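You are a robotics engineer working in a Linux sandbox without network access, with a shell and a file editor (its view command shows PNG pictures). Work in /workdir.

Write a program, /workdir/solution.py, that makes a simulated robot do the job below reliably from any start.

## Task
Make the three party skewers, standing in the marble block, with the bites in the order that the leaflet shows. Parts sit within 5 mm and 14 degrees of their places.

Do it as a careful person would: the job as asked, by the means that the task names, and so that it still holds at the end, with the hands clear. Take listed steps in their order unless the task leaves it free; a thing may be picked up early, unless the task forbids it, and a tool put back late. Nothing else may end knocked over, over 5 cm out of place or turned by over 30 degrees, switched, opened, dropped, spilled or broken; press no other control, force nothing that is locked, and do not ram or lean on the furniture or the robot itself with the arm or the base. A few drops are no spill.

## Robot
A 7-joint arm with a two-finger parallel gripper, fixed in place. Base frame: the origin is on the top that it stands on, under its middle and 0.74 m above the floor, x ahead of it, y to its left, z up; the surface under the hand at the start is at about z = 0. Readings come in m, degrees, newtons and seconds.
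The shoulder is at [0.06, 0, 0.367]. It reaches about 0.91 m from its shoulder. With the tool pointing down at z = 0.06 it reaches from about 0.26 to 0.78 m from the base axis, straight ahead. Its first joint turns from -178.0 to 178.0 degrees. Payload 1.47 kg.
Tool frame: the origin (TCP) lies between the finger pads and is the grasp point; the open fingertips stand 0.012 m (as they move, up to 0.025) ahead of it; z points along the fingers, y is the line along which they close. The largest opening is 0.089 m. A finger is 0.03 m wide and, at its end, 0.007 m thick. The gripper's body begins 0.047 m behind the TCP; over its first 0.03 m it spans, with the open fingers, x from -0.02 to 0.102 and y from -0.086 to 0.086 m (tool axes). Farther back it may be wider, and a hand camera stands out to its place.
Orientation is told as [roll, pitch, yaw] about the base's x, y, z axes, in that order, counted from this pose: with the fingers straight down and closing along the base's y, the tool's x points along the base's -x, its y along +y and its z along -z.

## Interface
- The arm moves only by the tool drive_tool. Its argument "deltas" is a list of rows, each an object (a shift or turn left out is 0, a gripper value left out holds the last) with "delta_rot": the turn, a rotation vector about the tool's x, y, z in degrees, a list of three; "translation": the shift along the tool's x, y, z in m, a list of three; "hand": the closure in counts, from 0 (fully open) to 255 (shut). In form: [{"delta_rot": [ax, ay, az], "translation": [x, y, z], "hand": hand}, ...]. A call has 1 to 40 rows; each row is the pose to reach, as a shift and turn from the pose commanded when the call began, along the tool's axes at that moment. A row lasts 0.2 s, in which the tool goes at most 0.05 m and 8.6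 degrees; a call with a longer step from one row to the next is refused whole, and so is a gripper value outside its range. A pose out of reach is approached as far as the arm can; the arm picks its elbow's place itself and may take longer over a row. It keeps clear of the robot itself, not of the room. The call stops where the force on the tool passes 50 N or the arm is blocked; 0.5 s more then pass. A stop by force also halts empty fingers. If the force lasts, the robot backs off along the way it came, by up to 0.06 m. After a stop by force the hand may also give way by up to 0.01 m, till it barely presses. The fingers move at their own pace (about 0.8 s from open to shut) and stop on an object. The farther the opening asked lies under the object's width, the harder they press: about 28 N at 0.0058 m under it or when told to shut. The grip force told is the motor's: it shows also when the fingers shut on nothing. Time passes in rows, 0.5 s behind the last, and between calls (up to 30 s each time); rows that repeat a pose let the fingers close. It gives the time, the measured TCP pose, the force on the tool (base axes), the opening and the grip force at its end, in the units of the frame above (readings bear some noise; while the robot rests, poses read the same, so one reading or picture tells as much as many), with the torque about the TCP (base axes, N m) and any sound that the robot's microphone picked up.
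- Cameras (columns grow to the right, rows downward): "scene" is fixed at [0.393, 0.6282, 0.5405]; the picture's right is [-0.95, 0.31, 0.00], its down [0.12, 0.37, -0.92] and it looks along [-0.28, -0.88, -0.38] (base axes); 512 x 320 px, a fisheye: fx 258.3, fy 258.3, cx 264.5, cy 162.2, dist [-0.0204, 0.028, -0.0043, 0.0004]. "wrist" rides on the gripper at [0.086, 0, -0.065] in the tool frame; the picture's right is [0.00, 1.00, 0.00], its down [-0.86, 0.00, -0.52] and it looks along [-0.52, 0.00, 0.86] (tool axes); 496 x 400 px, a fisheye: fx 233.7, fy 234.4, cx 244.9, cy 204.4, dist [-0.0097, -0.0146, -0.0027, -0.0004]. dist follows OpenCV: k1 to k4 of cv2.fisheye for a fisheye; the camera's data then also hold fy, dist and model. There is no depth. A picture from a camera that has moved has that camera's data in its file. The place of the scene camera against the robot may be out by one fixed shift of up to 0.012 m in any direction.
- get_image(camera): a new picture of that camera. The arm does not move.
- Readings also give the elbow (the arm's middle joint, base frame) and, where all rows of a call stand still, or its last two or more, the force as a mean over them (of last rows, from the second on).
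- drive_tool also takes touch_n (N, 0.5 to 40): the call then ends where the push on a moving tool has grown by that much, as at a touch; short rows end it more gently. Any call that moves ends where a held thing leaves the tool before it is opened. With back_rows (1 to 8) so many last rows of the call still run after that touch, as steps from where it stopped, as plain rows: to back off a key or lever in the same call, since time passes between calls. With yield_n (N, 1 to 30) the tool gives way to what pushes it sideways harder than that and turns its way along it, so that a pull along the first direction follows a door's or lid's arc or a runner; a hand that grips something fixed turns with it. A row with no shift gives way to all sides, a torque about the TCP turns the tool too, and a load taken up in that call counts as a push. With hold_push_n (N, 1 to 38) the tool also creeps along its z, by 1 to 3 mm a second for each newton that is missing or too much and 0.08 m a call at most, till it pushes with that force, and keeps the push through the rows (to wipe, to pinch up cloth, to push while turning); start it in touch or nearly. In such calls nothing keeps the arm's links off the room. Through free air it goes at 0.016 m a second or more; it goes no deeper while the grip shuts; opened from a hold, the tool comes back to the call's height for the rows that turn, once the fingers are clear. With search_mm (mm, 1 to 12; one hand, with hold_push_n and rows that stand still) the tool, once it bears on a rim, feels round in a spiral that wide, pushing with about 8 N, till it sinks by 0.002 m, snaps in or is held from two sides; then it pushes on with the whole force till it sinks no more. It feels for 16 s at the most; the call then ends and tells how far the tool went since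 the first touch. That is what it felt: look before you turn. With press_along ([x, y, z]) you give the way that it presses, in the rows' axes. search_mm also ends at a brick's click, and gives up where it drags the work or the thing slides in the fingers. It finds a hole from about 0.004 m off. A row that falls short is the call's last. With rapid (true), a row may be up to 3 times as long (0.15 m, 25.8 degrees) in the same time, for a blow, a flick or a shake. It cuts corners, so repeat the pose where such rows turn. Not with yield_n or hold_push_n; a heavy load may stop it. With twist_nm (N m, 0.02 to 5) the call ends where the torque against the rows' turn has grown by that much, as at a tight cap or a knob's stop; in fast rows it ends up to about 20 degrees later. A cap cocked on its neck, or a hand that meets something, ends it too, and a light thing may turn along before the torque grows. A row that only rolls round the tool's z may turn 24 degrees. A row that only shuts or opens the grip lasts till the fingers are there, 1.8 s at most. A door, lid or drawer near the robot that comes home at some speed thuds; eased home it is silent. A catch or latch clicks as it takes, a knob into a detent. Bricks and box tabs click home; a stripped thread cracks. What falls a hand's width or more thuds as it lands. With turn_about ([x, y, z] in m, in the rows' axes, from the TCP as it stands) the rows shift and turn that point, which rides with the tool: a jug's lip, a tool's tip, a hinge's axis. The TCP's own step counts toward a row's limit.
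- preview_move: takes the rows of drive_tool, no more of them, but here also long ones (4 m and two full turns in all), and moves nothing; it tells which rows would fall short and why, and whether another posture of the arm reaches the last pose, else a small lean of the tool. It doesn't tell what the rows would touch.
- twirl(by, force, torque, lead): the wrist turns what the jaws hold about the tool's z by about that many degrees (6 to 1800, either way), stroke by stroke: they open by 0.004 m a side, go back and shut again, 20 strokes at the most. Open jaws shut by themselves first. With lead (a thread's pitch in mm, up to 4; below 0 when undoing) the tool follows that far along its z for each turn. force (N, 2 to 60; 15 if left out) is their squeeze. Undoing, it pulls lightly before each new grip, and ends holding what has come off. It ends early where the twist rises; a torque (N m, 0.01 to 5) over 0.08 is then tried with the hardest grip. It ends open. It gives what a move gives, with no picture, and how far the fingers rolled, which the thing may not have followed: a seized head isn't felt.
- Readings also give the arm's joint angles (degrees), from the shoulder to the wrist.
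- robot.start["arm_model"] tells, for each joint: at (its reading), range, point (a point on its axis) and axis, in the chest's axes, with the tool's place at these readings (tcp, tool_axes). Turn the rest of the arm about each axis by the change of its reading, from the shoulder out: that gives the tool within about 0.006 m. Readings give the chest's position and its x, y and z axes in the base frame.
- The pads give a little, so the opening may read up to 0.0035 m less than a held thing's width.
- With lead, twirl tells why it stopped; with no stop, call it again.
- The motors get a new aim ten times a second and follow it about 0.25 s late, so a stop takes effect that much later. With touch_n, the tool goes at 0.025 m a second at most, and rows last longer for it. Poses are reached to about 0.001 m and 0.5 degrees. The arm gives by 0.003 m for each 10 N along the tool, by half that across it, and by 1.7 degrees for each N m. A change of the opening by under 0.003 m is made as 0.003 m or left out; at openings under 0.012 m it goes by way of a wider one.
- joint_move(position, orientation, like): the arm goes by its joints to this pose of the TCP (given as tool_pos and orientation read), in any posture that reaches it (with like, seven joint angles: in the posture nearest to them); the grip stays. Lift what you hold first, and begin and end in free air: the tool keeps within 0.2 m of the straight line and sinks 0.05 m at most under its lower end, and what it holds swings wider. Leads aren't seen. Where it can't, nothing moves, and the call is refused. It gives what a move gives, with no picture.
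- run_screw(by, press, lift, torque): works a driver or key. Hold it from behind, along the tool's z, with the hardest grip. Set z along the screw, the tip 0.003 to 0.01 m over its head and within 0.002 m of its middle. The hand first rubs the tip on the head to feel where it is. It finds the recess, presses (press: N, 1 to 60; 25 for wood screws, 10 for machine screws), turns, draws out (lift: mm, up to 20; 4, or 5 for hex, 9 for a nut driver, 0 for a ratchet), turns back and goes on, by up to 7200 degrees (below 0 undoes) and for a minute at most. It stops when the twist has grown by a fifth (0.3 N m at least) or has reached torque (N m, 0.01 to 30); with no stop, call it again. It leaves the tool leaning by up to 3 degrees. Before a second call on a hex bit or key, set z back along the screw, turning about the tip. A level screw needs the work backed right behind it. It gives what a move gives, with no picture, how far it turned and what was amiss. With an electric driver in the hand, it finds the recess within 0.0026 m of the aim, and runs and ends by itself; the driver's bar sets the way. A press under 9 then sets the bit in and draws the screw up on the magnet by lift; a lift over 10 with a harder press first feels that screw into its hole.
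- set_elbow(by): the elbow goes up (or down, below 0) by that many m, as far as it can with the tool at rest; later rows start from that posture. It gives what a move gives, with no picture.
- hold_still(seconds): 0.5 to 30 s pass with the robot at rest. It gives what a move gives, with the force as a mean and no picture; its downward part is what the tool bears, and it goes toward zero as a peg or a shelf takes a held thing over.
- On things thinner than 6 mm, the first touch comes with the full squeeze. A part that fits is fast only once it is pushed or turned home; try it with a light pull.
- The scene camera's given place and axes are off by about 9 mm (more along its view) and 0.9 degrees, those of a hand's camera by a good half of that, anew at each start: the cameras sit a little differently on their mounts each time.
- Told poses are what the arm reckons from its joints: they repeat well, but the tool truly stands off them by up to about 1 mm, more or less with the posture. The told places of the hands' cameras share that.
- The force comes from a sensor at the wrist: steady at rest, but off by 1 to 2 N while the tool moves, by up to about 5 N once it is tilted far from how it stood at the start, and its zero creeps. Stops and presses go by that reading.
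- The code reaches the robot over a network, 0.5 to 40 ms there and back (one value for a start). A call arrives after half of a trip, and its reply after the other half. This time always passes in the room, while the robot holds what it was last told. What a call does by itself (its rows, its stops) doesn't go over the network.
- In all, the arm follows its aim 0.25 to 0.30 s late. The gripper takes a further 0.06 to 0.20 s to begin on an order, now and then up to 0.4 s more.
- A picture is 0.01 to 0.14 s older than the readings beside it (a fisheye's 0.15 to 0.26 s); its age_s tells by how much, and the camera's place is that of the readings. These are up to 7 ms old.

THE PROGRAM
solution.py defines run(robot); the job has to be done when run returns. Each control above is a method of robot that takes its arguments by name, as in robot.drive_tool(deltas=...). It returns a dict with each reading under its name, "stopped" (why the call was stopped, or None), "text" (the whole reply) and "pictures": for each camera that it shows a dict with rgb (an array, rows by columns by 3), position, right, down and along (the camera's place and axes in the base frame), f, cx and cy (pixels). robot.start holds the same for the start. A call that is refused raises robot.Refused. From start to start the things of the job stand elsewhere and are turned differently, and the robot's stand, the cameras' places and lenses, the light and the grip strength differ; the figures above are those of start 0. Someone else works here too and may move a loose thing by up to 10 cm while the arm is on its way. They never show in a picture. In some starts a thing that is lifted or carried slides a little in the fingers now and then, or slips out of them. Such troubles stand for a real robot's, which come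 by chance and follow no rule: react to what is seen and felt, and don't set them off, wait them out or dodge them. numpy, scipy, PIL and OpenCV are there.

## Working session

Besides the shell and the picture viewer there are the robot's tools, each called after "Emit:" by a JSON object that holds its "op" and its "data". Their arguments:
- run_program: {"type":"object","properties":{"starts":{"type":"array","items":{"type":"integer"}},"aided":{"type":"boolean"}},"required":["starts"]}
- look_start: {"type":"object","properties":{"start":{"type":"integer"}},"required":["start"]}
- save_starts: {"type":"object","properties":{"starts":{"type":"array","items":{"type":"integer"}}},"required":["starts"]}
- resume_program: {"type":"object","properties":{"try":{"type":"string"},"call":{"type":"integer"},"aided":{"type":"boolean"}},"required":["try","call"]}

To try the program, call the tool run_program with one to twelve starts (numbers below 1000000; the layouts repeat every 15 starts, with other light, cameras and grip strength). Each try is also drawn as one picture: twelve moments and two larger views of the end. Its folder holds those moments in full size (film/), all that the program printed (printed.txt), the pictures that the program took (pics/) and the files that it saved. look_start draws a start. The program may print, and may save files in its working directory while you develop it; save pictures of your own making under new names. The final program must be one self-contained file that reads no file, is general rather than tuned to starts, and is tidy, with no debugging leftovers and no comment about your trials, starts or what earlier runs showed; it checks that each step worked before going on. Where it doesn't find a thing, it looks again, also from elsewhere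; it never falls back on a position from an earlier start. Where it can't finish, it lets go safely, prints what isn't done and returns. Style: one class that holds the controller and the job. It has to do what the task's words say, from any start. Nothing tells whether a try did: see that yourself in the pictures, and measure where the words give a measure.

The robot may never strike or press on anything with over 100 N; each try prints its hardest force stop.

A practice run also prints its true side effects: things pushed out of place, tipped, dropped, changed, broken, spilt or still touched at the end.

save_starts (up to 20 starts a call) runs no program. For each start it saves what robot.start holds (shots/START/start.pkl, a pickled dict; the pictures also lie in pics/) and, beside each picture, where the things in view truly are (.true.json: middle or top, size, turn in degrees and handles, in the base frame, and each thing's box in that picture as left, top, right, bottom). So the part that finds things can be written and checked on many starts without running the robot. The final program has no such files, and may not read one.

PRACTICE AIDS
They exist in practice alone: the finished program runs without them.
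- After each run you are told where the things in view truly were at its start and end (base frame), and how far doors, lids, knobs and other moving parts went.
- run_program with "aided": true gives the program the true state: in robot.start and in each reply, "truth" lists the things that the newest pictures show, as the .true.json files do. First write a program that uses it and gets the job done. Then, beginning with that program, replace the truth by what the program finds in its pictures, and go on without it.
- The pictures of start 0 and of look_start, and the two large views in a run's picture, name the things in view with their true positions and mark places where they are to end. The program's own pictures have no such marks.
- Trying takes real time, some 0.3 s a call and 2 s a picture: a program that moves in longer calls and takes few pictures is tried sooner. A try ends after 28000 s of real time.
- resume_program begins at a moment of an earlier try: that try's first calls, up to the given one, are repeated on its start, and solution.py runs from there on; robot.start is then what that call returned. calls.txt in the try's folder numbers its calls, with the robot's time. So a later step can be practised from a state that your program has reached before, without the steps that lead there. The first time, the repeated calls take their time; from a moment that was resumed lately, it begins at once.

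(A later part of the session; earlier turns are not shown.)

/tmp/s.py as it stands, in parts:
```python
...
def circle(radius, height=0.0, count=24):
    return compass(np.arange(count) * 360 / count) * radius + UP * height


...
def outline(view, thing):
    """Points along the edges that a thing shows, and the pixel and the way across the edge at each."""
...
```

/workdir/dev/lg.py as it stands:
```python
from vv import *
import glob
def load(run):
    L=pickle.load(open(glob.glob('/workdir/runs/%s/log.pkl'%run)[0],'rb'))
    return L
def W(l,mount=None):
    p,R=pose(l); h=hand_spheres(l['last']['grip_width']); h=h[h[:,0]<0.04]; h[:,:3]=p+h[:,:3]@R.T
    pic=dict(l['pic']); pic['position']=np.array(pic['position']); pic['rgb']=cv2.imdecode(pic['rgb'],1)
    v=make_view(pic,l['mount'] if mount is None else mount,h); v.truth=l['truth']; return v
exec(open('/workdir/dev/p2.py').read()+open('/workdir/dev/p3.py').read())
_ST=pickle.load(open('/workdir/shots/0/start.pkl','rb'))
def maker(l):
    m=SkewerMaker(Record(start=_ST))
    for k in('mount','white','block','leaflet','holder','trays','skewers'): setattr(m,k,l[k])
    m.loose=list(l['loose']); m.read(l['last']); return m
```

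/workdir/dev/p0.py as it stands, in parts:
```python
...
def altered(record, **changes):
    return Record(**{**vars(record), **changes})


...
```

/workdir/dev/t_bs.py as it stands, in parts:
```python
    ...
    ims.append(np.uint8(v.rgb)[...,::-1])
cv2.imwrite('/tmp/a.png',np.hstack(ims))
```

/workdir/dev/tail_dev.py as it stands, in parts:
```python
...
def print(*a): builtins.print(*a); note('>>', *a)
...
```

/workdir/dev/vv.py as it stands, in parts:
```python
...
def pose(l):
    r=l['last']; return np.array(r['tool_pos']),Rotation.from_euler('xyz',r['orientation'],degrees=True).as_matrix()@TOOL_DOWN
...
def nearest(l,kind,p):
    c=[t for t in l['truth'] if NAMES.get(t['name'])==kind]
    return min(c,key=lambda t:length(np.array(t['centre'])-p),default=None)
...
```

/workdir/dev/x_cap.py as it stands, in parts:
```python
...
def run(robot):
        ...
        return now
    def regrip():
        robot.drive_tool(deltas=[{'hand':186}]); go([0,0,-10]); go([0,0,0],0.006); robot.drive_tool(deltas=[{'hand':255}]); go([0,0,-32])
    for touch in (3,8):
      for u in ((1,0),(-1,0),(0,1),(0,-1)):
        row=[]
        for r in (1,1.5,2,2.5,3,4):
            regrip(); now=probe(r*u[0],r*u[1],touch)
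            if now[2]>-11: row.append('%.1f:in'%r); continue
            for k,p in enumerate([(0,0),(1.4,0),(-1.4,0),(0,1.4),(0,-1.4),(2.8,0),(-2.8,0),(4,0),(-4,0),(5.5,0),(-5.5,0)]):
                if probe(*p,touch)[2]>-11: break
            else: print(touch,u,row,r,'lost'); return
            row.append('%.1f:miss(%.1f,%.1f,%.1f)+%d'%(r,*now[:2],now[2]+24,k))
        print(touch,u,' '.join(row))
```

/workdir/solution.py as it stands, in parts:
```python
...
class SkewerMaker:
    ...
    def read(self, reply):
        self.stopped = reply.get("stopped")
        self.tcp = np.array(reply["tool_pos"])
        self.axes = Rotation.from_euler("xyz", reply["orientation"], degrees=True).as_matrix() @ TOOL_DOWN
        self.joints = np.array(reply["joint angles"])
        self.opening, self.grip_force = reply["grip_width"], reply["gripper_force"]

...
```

Emit:
{"op": "run_program", "data": {"starts": [314,6319,212,215,203,211], "aided": true}}

```text
start 314: the program ran to its end; ended at 182 s after 145 calls; force stops 0; side effects: none; picture: runs/039_start314/film.png
truly, at the start (base frame, m): marble block middle [0.46, -0.087, 0.016], turned -59.0 degrees; party pick middle [0.323, 0.221, 0.074], turned -48.0 degrees; cucumber chunk middle [0.238, 0.062, 0.012], turned -48.0 degrees; mozzarella pearl middle [0.629, -0.293, 0.015], turned -52.0 degrees; pierced tomato middle [0.67, -0.345, 0.016], turned -52.0 degrees; queen olive middle [0.589, -0.241, 0.015], turned -52.0 degrees; party pick middle [0.364, 0.176, 0.074], turned -48.0 degrees; salami chunk middle [0.283, 0.013, 0.012], turned -48.0 degrees; cheddar cube middle [0.194, 0.11, 0.014], turned -48.0 degrees; cucumber chunk middle [0.345, 0.07, 0.012], turned -48.0 degrees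; pierced tomato middle [0.66, -0.186, 0.016], turned -52.0 degrees; party pick middle [0.404, 0.132, 0.074], turned -48.0 degrees; cheddar cube middle [0.301, 0.119, 0.014], turned -48.0 degrees; salami chunk middle [0.256, 0.168, 0.012], turned -48.0 degrees; mozzarella pearl middle [0.741, -0.29, 0.015], turned -52.0 degrees; queen olive middle [0.701, -0.238, 0.015], turned -52.0 degrees
truly, at the end (base frame, m): marble block middle [0.46, -0.087, 0.016], turned -59.0 degrees; party pick middle [0.496, -0.147, 0.078], turned -77.0 degrees; cucumber chunk middle [0.238, 0.062, 0.012], turned -48.0 degrees; mozzarella pearl middle [0.629, -0.293, 0.015], turned -52.0 degrees; pierced tomato middle [0.67, -0.345, 0.016], turned -52.0 degrees; queen olive middle [0.589, -0.241, 0.015], turned -52.0 degrees; party pick middle [0.46, -0.087, 0.078], turned -114.0 degrees; salami chunk middle [0.283, 0.013, 0.012], turned -48.0 degrees; cheddar cube middle [0.194, 0.11, 0.014], turned -48.0 degrees; cucumber chunk middle [0.345, 0.07, 0.012], turned -48.0 degrees; pierced tomato middle [0.66, -0.186, 0.016], turned -52.0 degrees; party pick middle [0.424, -0.027, 0.078], turned -113.0 degrees; cheddar cube middle [0.301, 0.119, 0.014], turned -48.0 degrees; salami chunk middle [0.256, 0.168, 0.012], turned -48.0 degrees; mozzarella pearl middle [0.741, -0.29, 0.015], turned -52.0 degrees; queen olive middle [0.701, -0.238, 0.015], turned -52.0 degrees

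start 6319: the program ran to its end; ended at 176 s after 139 calls; force stops 0; side effects: none; picture: runs/039_start6319/film.png
truly, at the start (base frame, m): marble block middle [0.452, -0.052, 0.016], turned -73.0 degrees; party pick middle [0.296, 0.246, 0.074], turned -40.0 degrees; cucumber chunk middle [0.232, 0.077, 0.012], turned -40.0 degrees; mozzarella pearl middle [0.606, -0.273, 0.015], turned -40.0 degrees; pierced tomato middle [0.656, -0.316, 0.016], turned -40.0 degrees; queen olive middle [0.555, -0.231, 0.015], turned -40.0 degrees; party pick middle [0.342, 0.207, 0.074], turned -40.0 degrees; salami chunk middle [0.283, 0.035, 0.012], turned -40.0 degrees; cheddar cube middle [0.182, 0.12, 0.014], turned -40.0 degrees; cucumber chunk middle [0.337, 0.1, 0.012], turned -40.0 degrees; pierced tomato middle [0.614, -0.162, 0.016], turned -40.0 degrees; party pick middle [0.388, 0.169, 0.074], turned -40.0 degrees; cheddar cube middle [0.287, 0.142, 0.014], turned -40.0 degrees; salami chunk middle [0.236, 0.185, 0.012], turned -40.0 degrees; mozzarella pearl middle [0.714, -0.247, 0.015], turned -40.0 degrees; queen olive middle [0.664, -0.205, 0.015], turned -40.0 degrees
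truly, at the end (base frame, m): marble block middle [0.452, -0.052, 0.016], turned -73.0 degrees; party pick middle [0.473, -0.119, 0.078], turned -163.0 degrees; cucumber chunk middle [0.232, 0.077, 0.012], turned -40.0 degrees; mozzarella pearl middle [0.606, -0.273, 0.015], turned -40.0 degrees; pierced tomato middle [0.656, -0.316, 0.016], turned -40.0 degrees; queen olive middle [0.555, -0.231, 0.015], turned -40.0 degrees; party pick middle [0.452, -0.052, 0.078], turned -128.0 degrees; salami chunk middle [0.282, 0.034, 0.012], turned -40.0 degrees; cheddar cube middle [0.182, 0.12, 0.014], turned -40.0 degrees; cucumber chunk middle [0.337, 0.099, 0.012], turned -40.0 degrees; pierced tomato middle [0.614, -0.162, 0.016], turned -40.0 degrees; party pick middle [0.432, 0.015, 0.078], turned -19.0 degrees; cheddar cube middle [0.287, 0.142, 0.014], turned -40.0 degrees; salami chunk middle [0.237, 0.185, 0.012], turned -40.0 degrees; mozzarella pearl middle [0.714, -0.247, 0.015], turned -40.0 degrees; queen olive middle [0.664, -0.205, 0.015], turned -40.0 degrees

start 212: the program ran to its end; ended at 594 s after 394 calls; force stops 0; side effects: none; picture: runs/039_start212/film.png
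truly, at the start (base frame, m): marble block middle [0.415, -0.055, 0.016], turned -35.0 degrees; party pick middle [0.308, 0.259, 0.074], turned -45.0 degrees; cucumber chunk middle [0.231, 0.096, 0.012], turned -45.0 degrees; mozzarella pearl middle [0.598, -0.26, 0.015], turned -41.0 degrees; pierced tomato middle [0.648, -0.304, 0.016], turned -41.0 degrees; queen olive middle [0.549, -0.216, 0.015], turned -41.0 degrees; party pick middle [0.351, 0.216, 0.074], turned -45.0 degrees; salami chunk middle [0.277, 0.049, 0.012], turned -45.0 degrees; cheddar cube middle [0.184, 0.143, 0.014], turned -45.0 degrees; cucumber chunk middle [0.337, 0.11, 0.012], turned -45.0 degrees; pierced tomato middle [0.609, -0.149, 0.016], turned -41.0 degrees; party pick middle [0.393, 0.174, 0.074], turned -45.0 degrees; cheddar cube middle [0.291, 0.156, 0.014], turned -45.0 degrees; salami chunk middle [0.244, 0.203, 0.012], turned -45.0 degrees; mozzarella pearl middle [0.707, -0.236, 0.015], turned -41.0 degrees; queen olive middle [0.658, -0.192, 0.015], turned -41.0 degrees
truly, at the end (base frame, m): marble block middle [0.415, -0.055, 0.016], turned -35.0 degrees; party pick middle [0.308, 0.259, 0.074], turned -45.0 degrees; cucumber chunk middle [0.231, 0.096, 0.012], turned -45.0 degrees; mozzarella pearl middle [0.598, -0.26, 0.015], turned -41.0 degrees; pierced tomato middle [0.648, -0.304, 0.016], turned -41.0 degrees; queen olive middle [0.549, -0.216, 0.015], turned -41.0 degrees; party pick middle [0.473, -0.095, 0.078], turned 24.0 degrees; salami chunk middle [0.277, 0.049, 0.012], turned -45.0 degrees; cheddar cube middle [0.184, 0.143, 0.014], turned -45.0 degrees; cucumber chunk middle [0.337, 0.11, 0.012], turned -45.0 degrees; pierced tomato middle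 [0.609, -0.149, 0.016], turned -41.0 degrees; party pick middle [0.358, -0.015, 0.078], turned 91.0 degrees; cheddar cube middle [0.291, 0.156, 0.014], turned -45.0 degrees; salami chunk middle [0.244, 0.203, 0.012], turned -45.0 degrees; mozzarella pearl middle [0.707, -0.236, 0.015], turned -41.0 degrees; queen olive middle [0.658, -0.192, 0.015], turned -41.0 degrees
Setback: the pick is not in the fingers
Setback: the pick is not on its seat
Setback: the pick does not go into its hole

start 215: the program ran to its end; ended at 185 s after 144 calls; force stops 0; side effects: none; picture: runs/039_start215/film.png
truly, at the start (base frame, m): marble block middle [0.471, -0.07, 0.016], turned -44.0 degrees; party pick middle [0.317, 0.216, 0.074], turned -41.0 degrees; cucumber chunk middle [0.249, 0.049, 0.012], turned -41.0 degrees; mozzarella pearl middle [0.636, -0.289, 0.015], turned -42.0 degrees; pierced tomato middle [0.685, -0.333, 0.016], turned -42.0 degrees; queen olive middle [0.587, -0.245, 0.015], turned -42.0 degrees; party pick middle [0.362, 0.177, 0.074], turned -41.0 degrees; salami chunk middle [0.298, 0.006, 0.012], turned -41.0 degrees; cheddar cube middle [0.2, 0.093, 0.014], turned -41.0 degrees; cucumber chunk middle [0.355, 0.069, 0.012], turned -41.0 degrees; pierced tomato middle [0.648, -0.178, 0.016], turned -42.0 degrees; party pick middle [0.407, 0.137, 0.074], turned -41.0 degrees; cheddar cube middle [0.305, 0.113, 0.014], turned -41.0 degrees; salami chunk middle [0.256, 0.157, 0.012], turned -41.0 degrees; mozzarella pearl middle [0.746, -0.266, 0.015], turned -42.0 degrees; queen olive middle [0.697, -0.222, 0.015], turned -42.0 degrees
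truly, at the end (base frame, m): marble block middle [0.471, -0.07, 0.016], turned -44.0 degrees; party pick middle [0.521, -0.118, 0.078], turned -132.0 degrees; cucumber chunk middle [0.249, 0.049, 0.012], turned -41.0 degrees; mozzarella pearl middle [0.636, -0.289, 0.015], turned -42.0 degrees; pierced tomato middle [0.685, -0.333, 0.016], turned -42.0 degrees; queen olive middle [0.587, -0.245, 0.015], turned -42.0 degrees; party pick middle [0.471, -0.07, 0.078], turned -98.0 degrees; salami chunk middle [0.298, 0.006, 0.012], turned -41.0 degrees; cheddar cube middle [0.199, 0.093, 0.014], turned -41.0 degrees; cucumber chunk middle [0.355, 0.069, 0.012], turned -41.0 degrees; pierced tomato middle [0.648, -0.178, 0.016], turned -42.0 degrees; party pick middle [0.42, -0.021, 0.078], turned -100.0 degrees; cheddar cube middle [0.305, 0.113, 0.014], turned -41.0 degrees; salami chunk middle [0.256, 0.157, 0.012], turned -41.0 degrees; mozzarella pearl middle [0.746, -0.266, 0.015], turned -42.0 degrees; queen olive middle [0.697, -0.222, 0.015], turned -42.0 degrees

start 203: the program ran to its end; ended at 339 s after 242 calls; force stops 0; side effects: pick1 is still touched; picture: runs/039_start203/film.png
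truly, at the start (base frame, m): marble block middle [0.286, 0.146, 0.016], turned -114.0 degrees; party pick middle [0.362, 0.495, 0.074], turned -84.0 degrees; cucumber chunk middle [0.2, 0.416, 0.012], turned -84.0 degrees; mozzarella pearl middle [0.241, -0.127, 0.015], turned -85.0 degrees; pierced tomato middle [0.247, -0.193, 0.016], turned -85.0 degrees; queen olive middle [0.235, -0.061, 0.015], turned -85.0 degrees; party pick middle [0.368, 0.435, 0.074], turned -84.0 degrees; salami chunk middle [0.207, 0.351, 0.012], turned -84.0 degrees; cheddar cube middle [0.192, 0.482, 0.014], turned -84.0 degrees; cucumber chunk middle [0.291, 0.36, 0.012], turned -84.0 degrees; pierced tomato middle [0.325, -0.053, 0.016], turned -85.0 degrees; party pick middle [0.375, 0.376, 0.074], turned -84.0 degrees; cheddar cube middle [0.284, 0.426, 0.014], turned -84.0 degrees; salami chunk middle [0.277, 0.492, 0.012], turned -84.0 degrees; mozzarella pearl middle [0.336, -0.185, 0.015], turned -85.0 degrees; queen olive middle [0.331, -0.119, 0.015], turned -85.0 degrees
truly, at the end (base frame, m): marble block middle [0.286, 0.146, 0.016], turned -114.0 degrees; party pick middle [0.362, 0.495, 0.074], turned -84.0 degrees; cucumber chunk middle [0.2, 0.416, 0.012], turned -84.0 degrees; mozzarella pearl middle [0.241, -0.127, 0.015], turned -85.0 degrees; pierced tomato middle [0.247, -0.193, 0.016], turned -85.0 degrees; queen olive middle [0.235, -0.061, 0.015], turned -85.0 degrees; party pick middle [0.267, 0.153, 0.159], turned 154.0 degrees; salami chunk middle [0.207, 0.351, 0.012], turned -84.0 degrees; cheddar cube middle [0.192, 0.482, 0.014], turned -84.0 degrees; cucumber chunk middle [0.291, 0.36, 0.012], turned -84.0 degrees; pierced tomato middle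 [0.325, -0.053, 0.016], turned -85.0 degrees; party pick middle [0.313, 0.21, 0.078], turned 120.0 degrees; cheddar cube middle [0.284, 0.426, 0.014], turned -84.0 degrees; salami chunk middle [0.277, 0.492, 0.012], turned -84.0 degrees; mozzarella pearl middle [0.336, -0.185, 0.015], turned -85.0 degrees; queen olive middle [0.331, -0.119, 0.015], turned -85.0 degrees
Setback: the pick is not on its seat
Setback: the pick does not go into its hole
Setback: there is no room to put the pick down
Setback: there is no room to put the pick down
Setback: there is no room to put the pick down
Setback: there is no room to put the pick down

start 211: the program ran to its end; ended at 196 s after 143 calls; force stops 0; side effects: none; picture: runs/039_start211/film.png
truly, at the start (base frame, m): marble block middle [0.276, -0.136, 0.016], turned -106.0 degrees; party pick middle [0.369, 0.192, 0.074], turned -85.0 degrees; cucumber chunk middle [0.204, 0.119, 0.012], turned -85.0 degrees; mozzarella pearl middle [0.237, -0.424, 0.015], turned -93.0 degrees; pierced tomato middle [0.234, -0.49, 0.016], turned -93.0 degrees; queen olive middle [0.241, -0.358, 0.015], turned -93.0 degrees; party pick middle [0.374, 0.132, 0.074], turned -85.0 degrees; salami chunk middle [0.21, 0.053, 0.012], turned -85.0 degrees; cheddar cube middle [0.199, 0.184, 0.014], turned -85.0 degrees; cucumber chunk middle [0.294, 0.06, 0.012], turned -85.0 degrees; pierced tomato middle [0.331, -0.363, 0.016], turned -93.0 degrees; party pick middle [0.378, 0.072, 0.074], turned -85.0 degrees; cheddar cube middle [0.289, 0.125, 0.014], turned -85.0 degrees; salami chunk middle [0.284, 0.191, 0.012], turned -85.0 degrees; mozzarella pearl middle [0.323, -0.495, 0.015], turned -93.0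 degrees; queen olive middle [0.327, -0.429, 0.015], turned -93.0 degrees
truly, at the end (base frame, m): marble block middle [0.276, -0.136, 0.016], turned -106.0 degrees; party pick middle [0.257, -0.203, 0.078], turned -147.0 degrees; cucumber chunk middle [0.204, 0.119, 0.012], turned -85.0 degrees; mozzarella pearl middle [0.237, -0.424, 0.015], turned -93.0 degrees; pierced tomato middle [0.234, -0.49, 0.016], turned -93.0 degrees; queen olive middle [0.241, -0.358, 0.015], turned -93.0 degrees; party pick middle [0.276, -0.136, 0.078], turned -146.0 degrees; salami chunk middle [0.21, 0.053, 0.012], turned -85.0 degrees; cheddar cube middle [0.199, 0.184, 0.014], turned -85.0 degrees; cucumber chunk middle [0.294, 0.06, 0.012], turned -85.0 degrees; pierced tomato middle [0.331, -0.363, 0.016], turned -93.0 degrees; party pick middle [0.295, -0.069, 0.078], turned -132.0 degrees; cheddar cube middle [0.289, 0.125, 0.014], turned -85.0 degrees; salami chunk middle [0.284, 0.191, 0.012], turned -85.0 degrees; queen olive middle [0.327, -0.429, 0.015], turned -93.0 degrees; bite tray middle [0.282, -0.427, 0.006], turned -93.0 degrees
```

```bash
cd /workdir/runs; for s in 314 6319 215 211 203 212; do echo == $s; grep -E "BIAS|feel|lean [-0-9.]+ now|>>|STEP|SET|check_slide|plan " 039_start$s/out.txt | sed 's/array//g; s/  */ /g' | cut -c1-150; done
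```

```text
== 314
STEP pick 0 0
 plan pick [0.4042 0.1313 0.074 ] (0, 'lean 0', ([ 0., 0., 57.]), 0.2)
 BIAS [1.5 3.2]
 feel pick depth 0.7 [ 0.6 -0.7] [-0.9 0.2] [-0.5 0.4] [-0.1 0.4]
 lean 0.6 now 0.6 sup 0.47 (([ 0.2, -0.2]), 1)
 feel pick depth 26.1 [-0.1 -0. ] [ 0.3 -0.1] [ 1.2 -0.4]
STEP pick 1 0
 plan pick [0.3645 0.1767 0.074 ] (0, 'lean 0', ([ 0., 0., 57.]), 0.3)
 BIAS [1.3 3.2]
 feel pick depth 1.5 [ 0.1 -0.4] [-0.1 0.9] [ 0. -0.1] [-0. 0.4]
 lean 0.6 now 0.7 sup 0.50 (([ 1.1, -0.5]), 2)
 feel pick depth 26.5 [ 0. -0.] [-0.2 0.1] [ 0.2 -0.3]
STEP pick 2 0
 plan pick [0.3251 0.2214 0.074 ] (0, 'lean 0', ([ 0., 0., 57.]), 0.4)
 BIAS [-2.9 -2. ]
 feel pick depth 1.9 [ 0.5 -0.5] [-0.4 -0.1] [-0.5 -0.3] [-0.4 -0.1]
 lean 0.7 now 0.6 sup 0.52 (([ 0.7, -0.4]), 1)
 feel pick depth 26.5 [0.3 0.4] [0.4 0.2] [-0.3 -0.5]
== 6319
STEP pick 0 0
 plan pick [0.3877 0.1676 0.074 ] (0, 'lean 0', ([ 0., 0., 57.]), 0.3)
 BIAS [-0.8 -3.4]
 feel pick depth -0.2 [-0.7 0.6] [ 0.2 -0.9] [ 0.5 -0.7] [ 0.3 -0.8]
 lean -0.9 now 0.8 sup 0.57 (([-1.5, 0.1]), 0)
 feel pick depth 24.3 [0. 0.5] [ 0.1 -0.4] [-0.1 -1.3]
STEP pick 1 0
 plan pick [0.3428 0.2066 0.074 ] (0, 'lean 0', ([ 0., 0., 57.]), 0.3)
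 BIAS [-0.6 -3.5]
 feel pick depth 25.1 [-0.8 0.4] [0.2 0. ] [0.7 1.7]
STEP pick 2 0
 plan pick [0.2974 0.2454 0.074 ] (0, 'lean 0', ([ 0., 0., 57.]), 0.4)
 BIAS [-1.3 3.3]
 feel pick depth -0.0 [ 0.2 -0.5] [-0.6 0.3] [0.1 0.3] [-0.5 0.6]
 lean 1.0 now 1.1 sup 0.51 (([-0.5, -0.4]), 2)
 feel pick depth 24.8 [-0.5 0.4] [ 0.6 -0.7] [-0.1 0.6]
== 215
STEP pick 0 0
 plan pick [0.4064 0.1358 0.074 ] (0, 'lean 0', ([ 0., 0., 57.]), 0.2)
 BIAS [2.3 2.6]
 feel pick depth 0.9 [-0.1 -0. ] [-0.3 0.3] [-0.1 -0.2] [ 0.1 -0.1]
 lean 0.6 now 0.7 sup 0.53 (([-1.5, -0.3]), 1)
 feel pick depth 25.8 [-0. 0.3] [0.1 0. ] [ 0.9 -0. ]
STEP pick 1 0
 plan pick [0.3615 0.1761 0.074 ] (0, 'lean 0', ([ 0., 0., 57.]), 0.3)
 BIAS [2.2 2.7]
 feel pick depth 2.0 [0. 0.2] [ 0.3 -0.2] [-0.2 0.2] [ 0.5 -0.6]
 lean 0.4 now 0.4 sup 0.52 (([-1. , -0.1]), 0)
 feel pick depth 26.1 [ 0.8 -0.1] [-0.6 -0.5] [ 0.1 -0.1]
STEP pick 2 0
 plan pick [0.3169 0.2157 0.074 ] (0, 'lean 0', ([ 0., 0., 57.]), 0.4)
 BIAS [3.3 1.1]
 feel pick depth -1.6 [ 0.2 -0.4] [-0.3 0.7] [-0.3 0. ] [-0.8 0.9]
 lean -0.3 now 0.3 sup 0.52 (([0.1, 0.1]), 1)
 feel pick depth 22.9 [0.8 0.2] [-0.2 -0.2] [-0. -0.3]
== 211
STEP pick 0 0
 plan pick [0.3791 0.0729 0.074 ] (10, 'lean 10', ([-7.3, 0. , 56.4]), 3.2)
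 BIAS [2.1 2.8]
 feel pick depth 0.5 [0.7 0.1] [-0.6 0.1] [-0.4 0.2] [-0.3 -0.2]
 lean 0.8 now 0.8 sup 0.38 (([ 0.9, -0.5]), 1)
 feel pick depth 25.3 [0.8 0.5] [ 0.5 -0.5] [0.8 0.1]
STEP pick 1 0
 plan pick [0.3738 0.1324 0.074 ] (10, 'lean 10', ([-7.3, 0. , 56.4]), 2.4)
 BIAS [3.2 1.5]
 feel pick depth -1.4 [ 0.2 -0.7] [-0.7 0.7] [-0.1 0.6] [-0.1 0.6]
 lean 1.3 now 1.4 sup 0.37 (([0.3, 0.4]), 1)
 feel pick depth 23.2 [-0.7 0.5] [0.5 0.3] [1.2 0.4]
STEP pick 2 0
 plan pick [0.3691 0.1926 0.074 ] (10, 'lean 10', ([-7.3, 0. , 56.4]), 1.9)
 BIAS [2.7 2.2]
 feel pick depth -0.1 [-0.2 0.4] [0.1 0. ] [ 1. -1.1] [-0. -0.8]
 lean 0.4 now 0.5 sup 0.40 (([ 0.9, -0.3]), 1)
 feel pick depth 24.8 [ 0.2 -0.5] [-0.4 0.5] [-0. -0.1]
== 203
STEP pick 0 0
 plan pick [0.3742 0.3766 0.074 ] (0, 'lean 0', ([ 0., 0., 57.]), 0.2)
 BIAS [3.4 0.6]
 feel pick depth 4.3 [-0.3 -0.1] [-0. 0.2] [0. 0.1] [-0.1 -0.1]
 lean -0.1 now 0.1 sup 0.45 (([ 1.1, -0.1]), 1)
 feel pick depth 5.0 [-0.3 -0.1] [0.1 0.2] [0. 0.3] [0.1 0.5]
 lean 0.1 now 0.1 sup 0.44 (([0.7, 0.2]), 1)
 feel pick depth 30.0 [-0.9 -0. ] [-0. 0.3] [ 0.5 -0.7]
STEP pick 1 0
 plan pick [0.3677 0.4364 0.074 ] (10, 'lean 10', ([-7.3, 0. , 56.4]), 1.5)
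 BIAS [ 3.1 -1.6]
 feel pick depth -1.7 [-0.5 0.3] [ 0.1 -0.5] [ 0. -0.9] [1.1 0.1]
 lean -18.0 now 18.1 sup 0.33 (([13.4, -0. ]), 0)
 feel pick depth 3.3 [0.5 1. ] [-0.5 -0.7] [-0.6 -0.8] [-0.7 -0.6]
 lean -2.6 now 2.7 sup 0.43 (([16.9, -0.2]), 20)
 feel pick depth 28.4 [-0.2 0.5] [-0.1 0.7] [-0.3 -0.1]
>> Setback: the pick is not on its seat
STEP pick 1 1
 plan pick [0.2376 0.1573 0.0305] (19, 'lean -50', ([-13.3, 0.3, 64. ]), 15.8)
 BIAS [-0. 3.5]
 feel pick depth 1.0 [0.1 0.5] [ 0.6 -0.4] [ 0.2 -0.9] [ 0.9 -0.3]
 lean -14.7 now 14.8 sup 0.38 (([15., 0.]), 1)
 feel pick depth 5.2 [ 0.6 -0.3] [-0. 0.3] [-1. 0.5] [-1. -0.4]
 lean 1.0 now 1.0 sup 0.42 (([13.9, -0.3]), 16)
 feel pick depth 5.8 [ 0.8 -0.1] [-0.1 -0.5] [ 0.1 -0.2] [-0.5 -0.1]
 lean 1.5 now 1.5 sup 0.40 (([13.7, 0.2]), 16)
 feel pick depth 6.0 [ 0.1 -0.5] [0.6 0.1] [1.2 0.3] [-0.1 0.3]
 lean -3.1 now 3.3 sup 0.39 (([17.7, 0.3]), 15)
 feel pick depth 8.4 [ 1.4 -0.5] [-1.8 0. ] [-1.4 0.1] [-1.4 0.1]
 lean 0.3 now 0.2 sup 0.38 (([18.1, -0.2]), 19)
 feel pick depth 9.3 [ 0.5 -0.3] [0.1 0.4] [-0.3 0.5] [-0.8 0.4]
>> Setback: the pick does not go into its hole
STEP pick 1 2
 SET DOWN
>> Setback: there is no room to put the pick down
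STEP pick 2 0
 SET DOWN
>> Setback: there is no room to put the pick down
STEP pick 2 1
 SET DOWN
>> Setback: there is no room to put the pick down
STEP pick 2 2
 SET DOWN
>> Setback: there is no room to put the pick down
== 212
STEP pick 0 0
 plan pick [0.3924 0.1737 0.074 ] (0, 'lean 0', ([ 0., 0., 57.]), 0.8)
 BIAS [2.7 2.2]
 feel pick depth 0.9 [-0.8 0.1] [0.8 0.1] [0.5 0.1] [ 0.2 -0.2]
 lean 0.6 now 0.8 sup 0.42 (([0.7, 0.4]), 1)
 feel pick depth 27.2 [-0.7 0.5] [-0.5 -0.1] [-0. 0.2]
STEP pick 1 0
 plan pick [0.351 0.2165 0.074 ] (0, 'lean 0', ([ 0., 0., 57.]), 0.3)
>> Setback: the pick is not in the fingers
STEP pick 1 1
>> Setback: the pick is not on its seat
STEP pick 1 2
 plan pick [0.4276 0.0062 0.0273] (81, 'lean 10', ([-41.5, 0.2, 26.9]), 33.4)
 BIAS [1.4 3.2]
 feel pick depth 0.8 [ 0.5 -0. ] [-0.3 -0.2] [-0.4 0.1] [ 0.2 -0.1]
 lean 0.9 now 0.8 sup 0.50 (([0.1, 0.3]), 1)
 feel pick depth 1.9 [-0.1 -0.5] [0.3 0.1] [ 0.6 -0.2] [-0.4 0.2]
 lean -5.5 now 5.4 sup 0.57 (([8.6, 0.7]), 4)
 feel pick depth 2.8 [-0.5 0.4] [0.7 0.5] [ 1.4 -0. ] [0.9 0.3]
 lean 4.8 now 4.8 sup 0.53 (([4.4, 0.9]), 11)
 feel pick depth 0.7 [0.5 0.4] [-0.6 0.4] [-1. 0.2] [-0.1 -0. ]
 lean -5.6 now 5.8 sup 0.51 (([10.4, 0.7]), 6)
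 feel pick depth 3.7 [ 0.5 -0.4] [0.1 0.3] [0.6 0.1] [0.4 0. ]
 lean 10.7 now 10.8 sup 0.48 (([0.3, 0.5]), 12)
 feel pick depth -0.1 [ 0.9 -0.4] [-0.6 0.3] [-0.7 0.5] [-0.8 0.9]
>> Setback: the pick does not go into its hole
STEP pick 2 0
 SET DOWN
 plan pick [ 0.4268 -0.1839 0.0126] (54, 'lean -30', ([-34.2, 0. , 40.9]), 9.3)
 BIAS [ 0.5 -3.5]
 feel pick depth 8.0 [0.4 0.6] [-0.3 -0.7] [-0.6 -0.1] [-0.3 -0.3]
 lean -0.2 now 0.3 sup 0.50 (([0.9, 0.5]), 0)
 feel pick depth 32.1 [0.4 0.6] [ 0.5 -0.7] [-0.1 0.1]
```

```bash
cd /workdir/dev; cat > t_ln.py <<'E'
from lg import *
import sys
ims=[]
for run,ids in (('039_start212',None),('039_start203',None)):
    L=load(run); ids=[i for i,l in enumerate(L) if l['tag']=='hover']; print(run,ids)
    ids=ids[2:8] if '212' in run else ids[3:9]
    row=[]
    for i in ids:
        l=L[i]; v=W(l); h=l['held']; p,R=pose(l); pick=altered(h,centre=p+R@h.grip,frame=R@h.in_hand)
        im=cv2.resize(np.uint8(v.rgb)[...,::-1],None,fx=4,fy=4,interpolation=cv2.INTER_CUBIC)
        for q in outline(v,pick)[1]: cv2.circle(im,np.int32(q*4+1.5).tolist(),1,(0,255,255),-1)
        im=im[500:1100,860:1110].copy(); t=nearest(l,'pick',pick.centre)
        cv2.putText(im,'%d t%.0f true %d'%(i,h.tilt,t['tilt']),(4,16),0,0.55,(255,255,255),1); row.append(im)
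    ims.append(np.hstack(row))
cv2.imwrite('/tmp/a.png',np.vstack(ims))
E
python t_ln.py
```

```text
039_start212 [15, 16, 38, 42, 43, 47, 48, 52, 53, 57, 58, 62, 63, 67, 82, 83]
039_start203 [16, 17, 18, 24, 25, 26, 46, 47, 48, 49, 50, 51]
```

View /tmp/a.png

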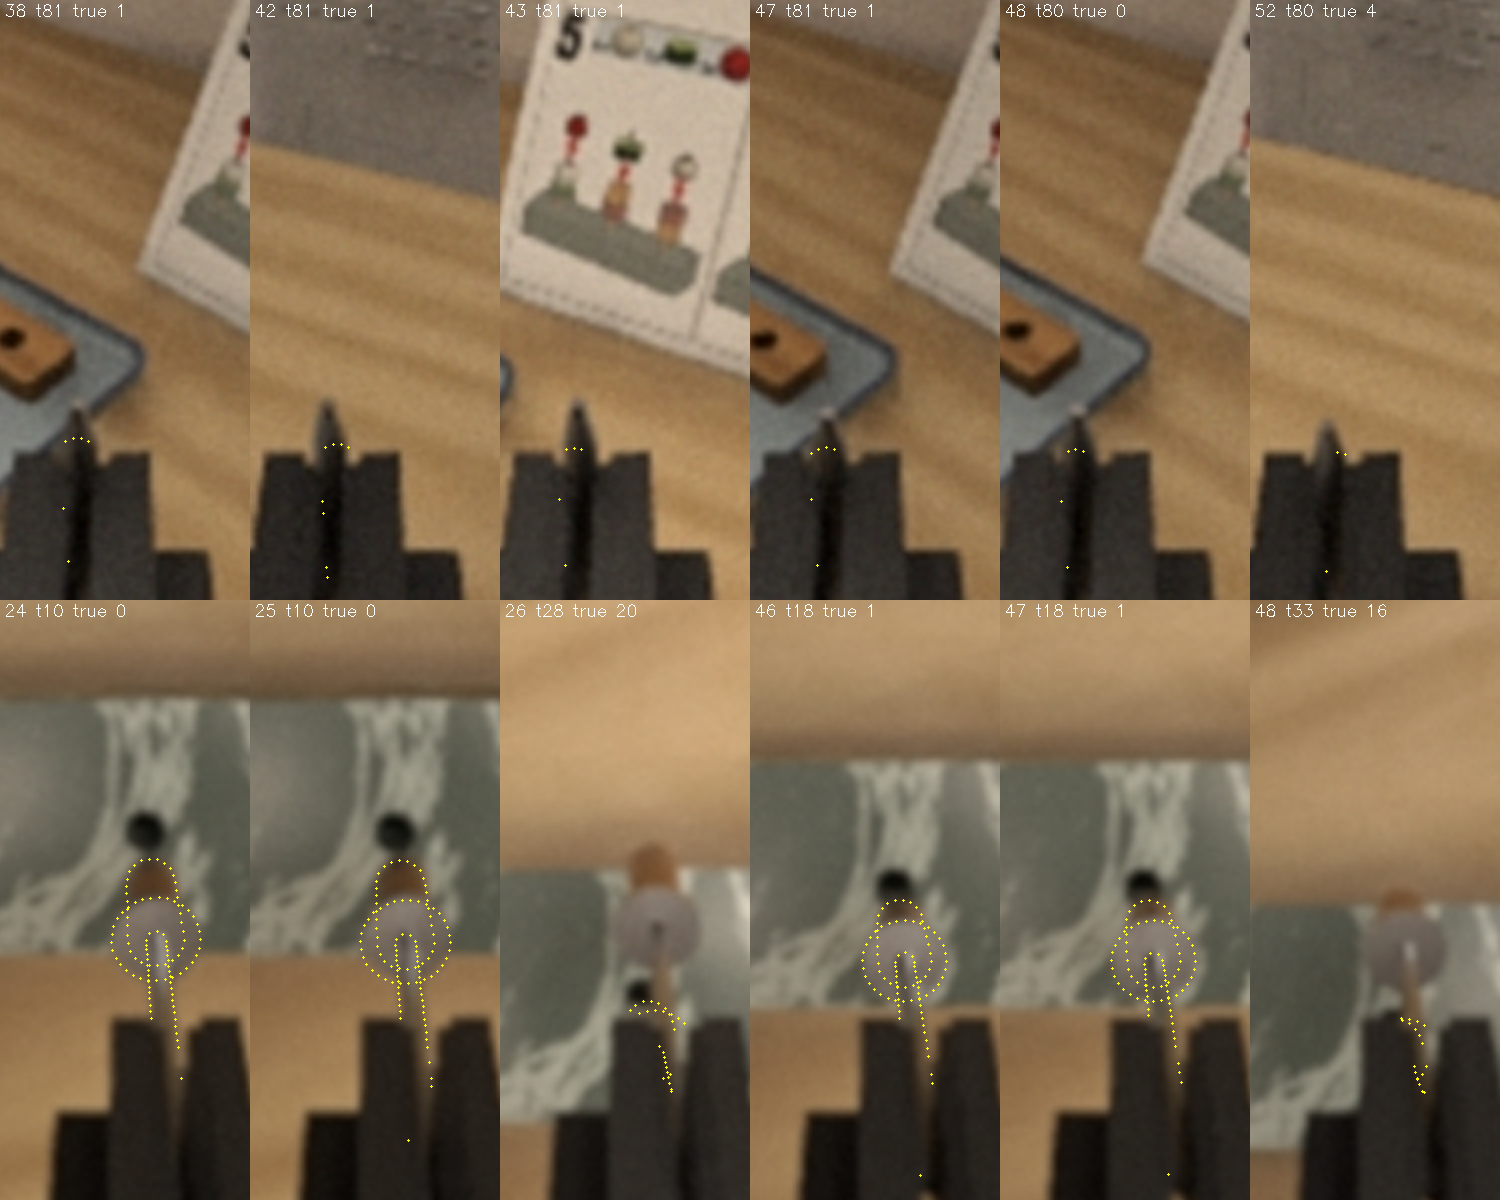

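```bash
cd /workdir/dev; grep -n "hover" ../runs/039_start314/out.txt | head -2; cat > x_slow.py <<'E'
import numpy as np
from scipy.spatial.transform import Rotation
def run(robot):
    s=robot.start; p0=np.array(s['tool_pos']); R=Rotation.from_euler('xyz',s['orientation'],degrees=True).as_matrix()@np.diag([-1.,1,-1])
    aim=np.zeros(3)
    def go(to,step=0.02,**k):
        nonlocal aim
        to=np.array(to)/1000; d=to-aim; n=int(max(1,np.ceil(np.linalg.norm(d)/step)))
        rows=[{'translation':(d*i/n).tolist()} for i in range(1,n+1)]
        r=robot.drive_tool(deltas=rows+rows[-1:],**k); now=R.T@(np.array(r['tool_pos'])-p0)
        aim=aim+d*np.clip((now-aim)@d/(d@d+1e-12),0,1) if r['stopped'] else to
        return r
    def off():
        r=robot.get_image(camera='wrist'); p=p0+R@aim
        t=min((t for t in r['truth'] if t['name']=='party pick'),key=lambda t:np.linalg.norm(np.array(t['centre'])-p))
        return t['tilt']
    for step in STEPS:
      for x,y in ((4,0),(-4,0),(0,4),(3,3)):
        row=[]
        for k in range(5):
            go([x,y,35]); r=go([x,y,46],step,touch_n=3); go([x,y,30]); row.append('%s%d'%('' if r['stopped'] else 'in',off()))
        print(step,x,y,' '.join(row))
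        go([0,0,30])
STEPS=(0.001,0.002,0.005)
E
cp x_slow.py ../solution.py
```

```text
44:  look 15 hover call 52 t 72.1 J [  1.  -7.  -5. 148.  -1.  39. 147.]
49:  look 16 hover call 60 t 81.0 J [  0.  -7.  -4. 148.  -1.  39. 147.]
```

```bash
cd /workdir/dev; grep -n "stand_pick call" ../runs/039_start314/out.txt | head -2; python - <<'E'
t=open('x_slow.py').read()
t=t[:t.index("    for step in STEPS")]+'''    def regrip():
        robot.drive_tool(deltas=[{'hand':186}]); go([0,0,-10]); go([0,0,0],0.006); robot.drive_tool(deltas=[{'hand':255}]); go([0,0,-32])
    def back_in():
        for p in [(0,0),(1.4,0),(-1.4,0),(0,1.4),(0,-1.4),(2.8,0),(-2.8,0),(4,0),(-4,0),(5.5,0),(-5.5,0),(7,0),(-7,0)]:
            go([*p,-32]); go([*p,-27]); r=go([*p,-18],0.001,touch_n=3)
            if not r['stopped']: go([0,0,0],0.005,touch_n=5); return p
    for step in STEPS:
      for x,y in ((4,0),(-4,0),(0,4),(3,3)):
        row=[]; regrip()
        for k in range(4):
            go([x,y,-29]); r=go([x,y,-29+max(9,step*3000)],step,touch_n=3); go([x,y,-32]); row.append('%s%d'%('' if r['stopped'] else 'in',off()))
        p=back_in(); print(step,x,y,' '.join(row),p)
        if p is None: return
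STEPS=(0.001,0.002,0.005)
'''
open('x_slow.py','w').write(t)
E
cp x_slow.py ../solution.py
```

```text
54:  look 17 stand_pick call 65 t 87.3 J [  0.   4.  -5. 151.   2.  25. 144.]
80:  look 24 stand_pick call 102 t 132.6 J [-11.  10.  -1. 142.   2.  28. 136.]
```

Emit:
{"op": "resume_program", "data": {"try": "039_start314", "call": 65, "aided": true}}

```text
start 314: the program ran to its end; ended at 449 s after 326 calls; force stops 0; side effects: pick2 is still touched; picture: runs/040_start314/film.png
truly, at the start (base frame, m): marble block middle [0.46, -0.087, 0.016], turned -59.0 degrees; party pick middle [0.323, 0.221, 0.074], turned -48.0 degrees; cucumber chunk middle [0.238, 0.062, 0.012], turned -48.0 degrees; mozzarella pearl middle [0.629, -0.293, 0.015], turned -52.0 degrees; pierced tomato middle [0.67, -0.345, 0.016], turned -52.0 degrees; queen olive middle [0.589, -0.241, 0.015], turned -52.0 degrees; party pick middle [0.364, 0.176, 0.074], turned -48.0 degrees; salami chunk middle [0.283, 0.013, 0.012], turned -48.0 degrees; cheddar cube middle [0.194, 0.11, 0.014], turned -48.0 degrees; cucumber chunk middle [0.345, 0.07, 0.012], turned -48.0 degrees; pierced tomato middle [0.66, -0.186, 0.016], turned -52.0 degrees; party pick middle [0.404, 0.132, 0.074], turned -48.0 degrees; cheddar cube middle [0.301, 0.119, 0.014], turned -48.0 degrees; salami chunk middle [0.256, 0.168, 0.012], turned -48.0 degrees; mozzarella pearl middle [0.741, -0.29, 0.015], turned -52.0 degrees; queen olive middle [0.701, -0.238, 0.015], turned -52.0 degrees
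truly, at the end (base frame, m): marble block middle [0.46, -0.087, 0.016], turned -59.0 degrees; party pick middle [0.323, 0.221, 0.074], turned -48.0 degrees; cucumber chunk middle [0.238, 0.062, 0.012], turned -48.0 degrees; mozzarella pearl middle [0.629, -0.293, 0.015], turned -52.0 degrees; pierced tomato middle [0.67, -0.345, 0.016], turned -52.0 degrees; queen olive middle [0.589, -0.241, 0.015], turned -52.0 degrees; party pick middle [0.364, 0.176, 0.074], turned -48.0 degrees; salami chunk middle [0.283, 0.013, 0.012], turned -48.0 degrees; cheddar cube middle [0.194, 0.11, 0.014], turned -48.0 degrees; cucumber chunk middle [0.345, 0.07, 0.012], turned -48.0 degrees; pierced tomato middle [0.66, -0.186, 0.016], turned -52.0 degrees; party pick middle [0.429, -0.027, 0.102], turned -113.0 degrees; cheddar cube middle [0.301, 0.119, 0.014], turned -48.0 degrees; salami chunk middle [0.256, 0.168, 0.012], turned -48.0 degrees; mozzarella pearl middle [0.741, -0.29, 0.015], turned -52.0 degrees; queen olive middle [0.701, -0.238, 0.015], turned -52.0 degrees
0.001 4 0 0 0 1 1 (0, 0)
0.001 -4 0 1 1 1 in2 (-7, 0)
0.001 0 4 0 0 1 1 (0, 0)
0.001 3 3 0 1 1 1 (-5.5, 0)
0.002 4 0 0 0 1 1 (0, 0)
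0.002 -4 0 0 1 1 1 (0, 0)
0.002 0 4 0 0 1 1 (0, 0)
0.002 3 3 0 1 1 2 (0, 0)
0.005 4 0 2 3 4 5 None
```

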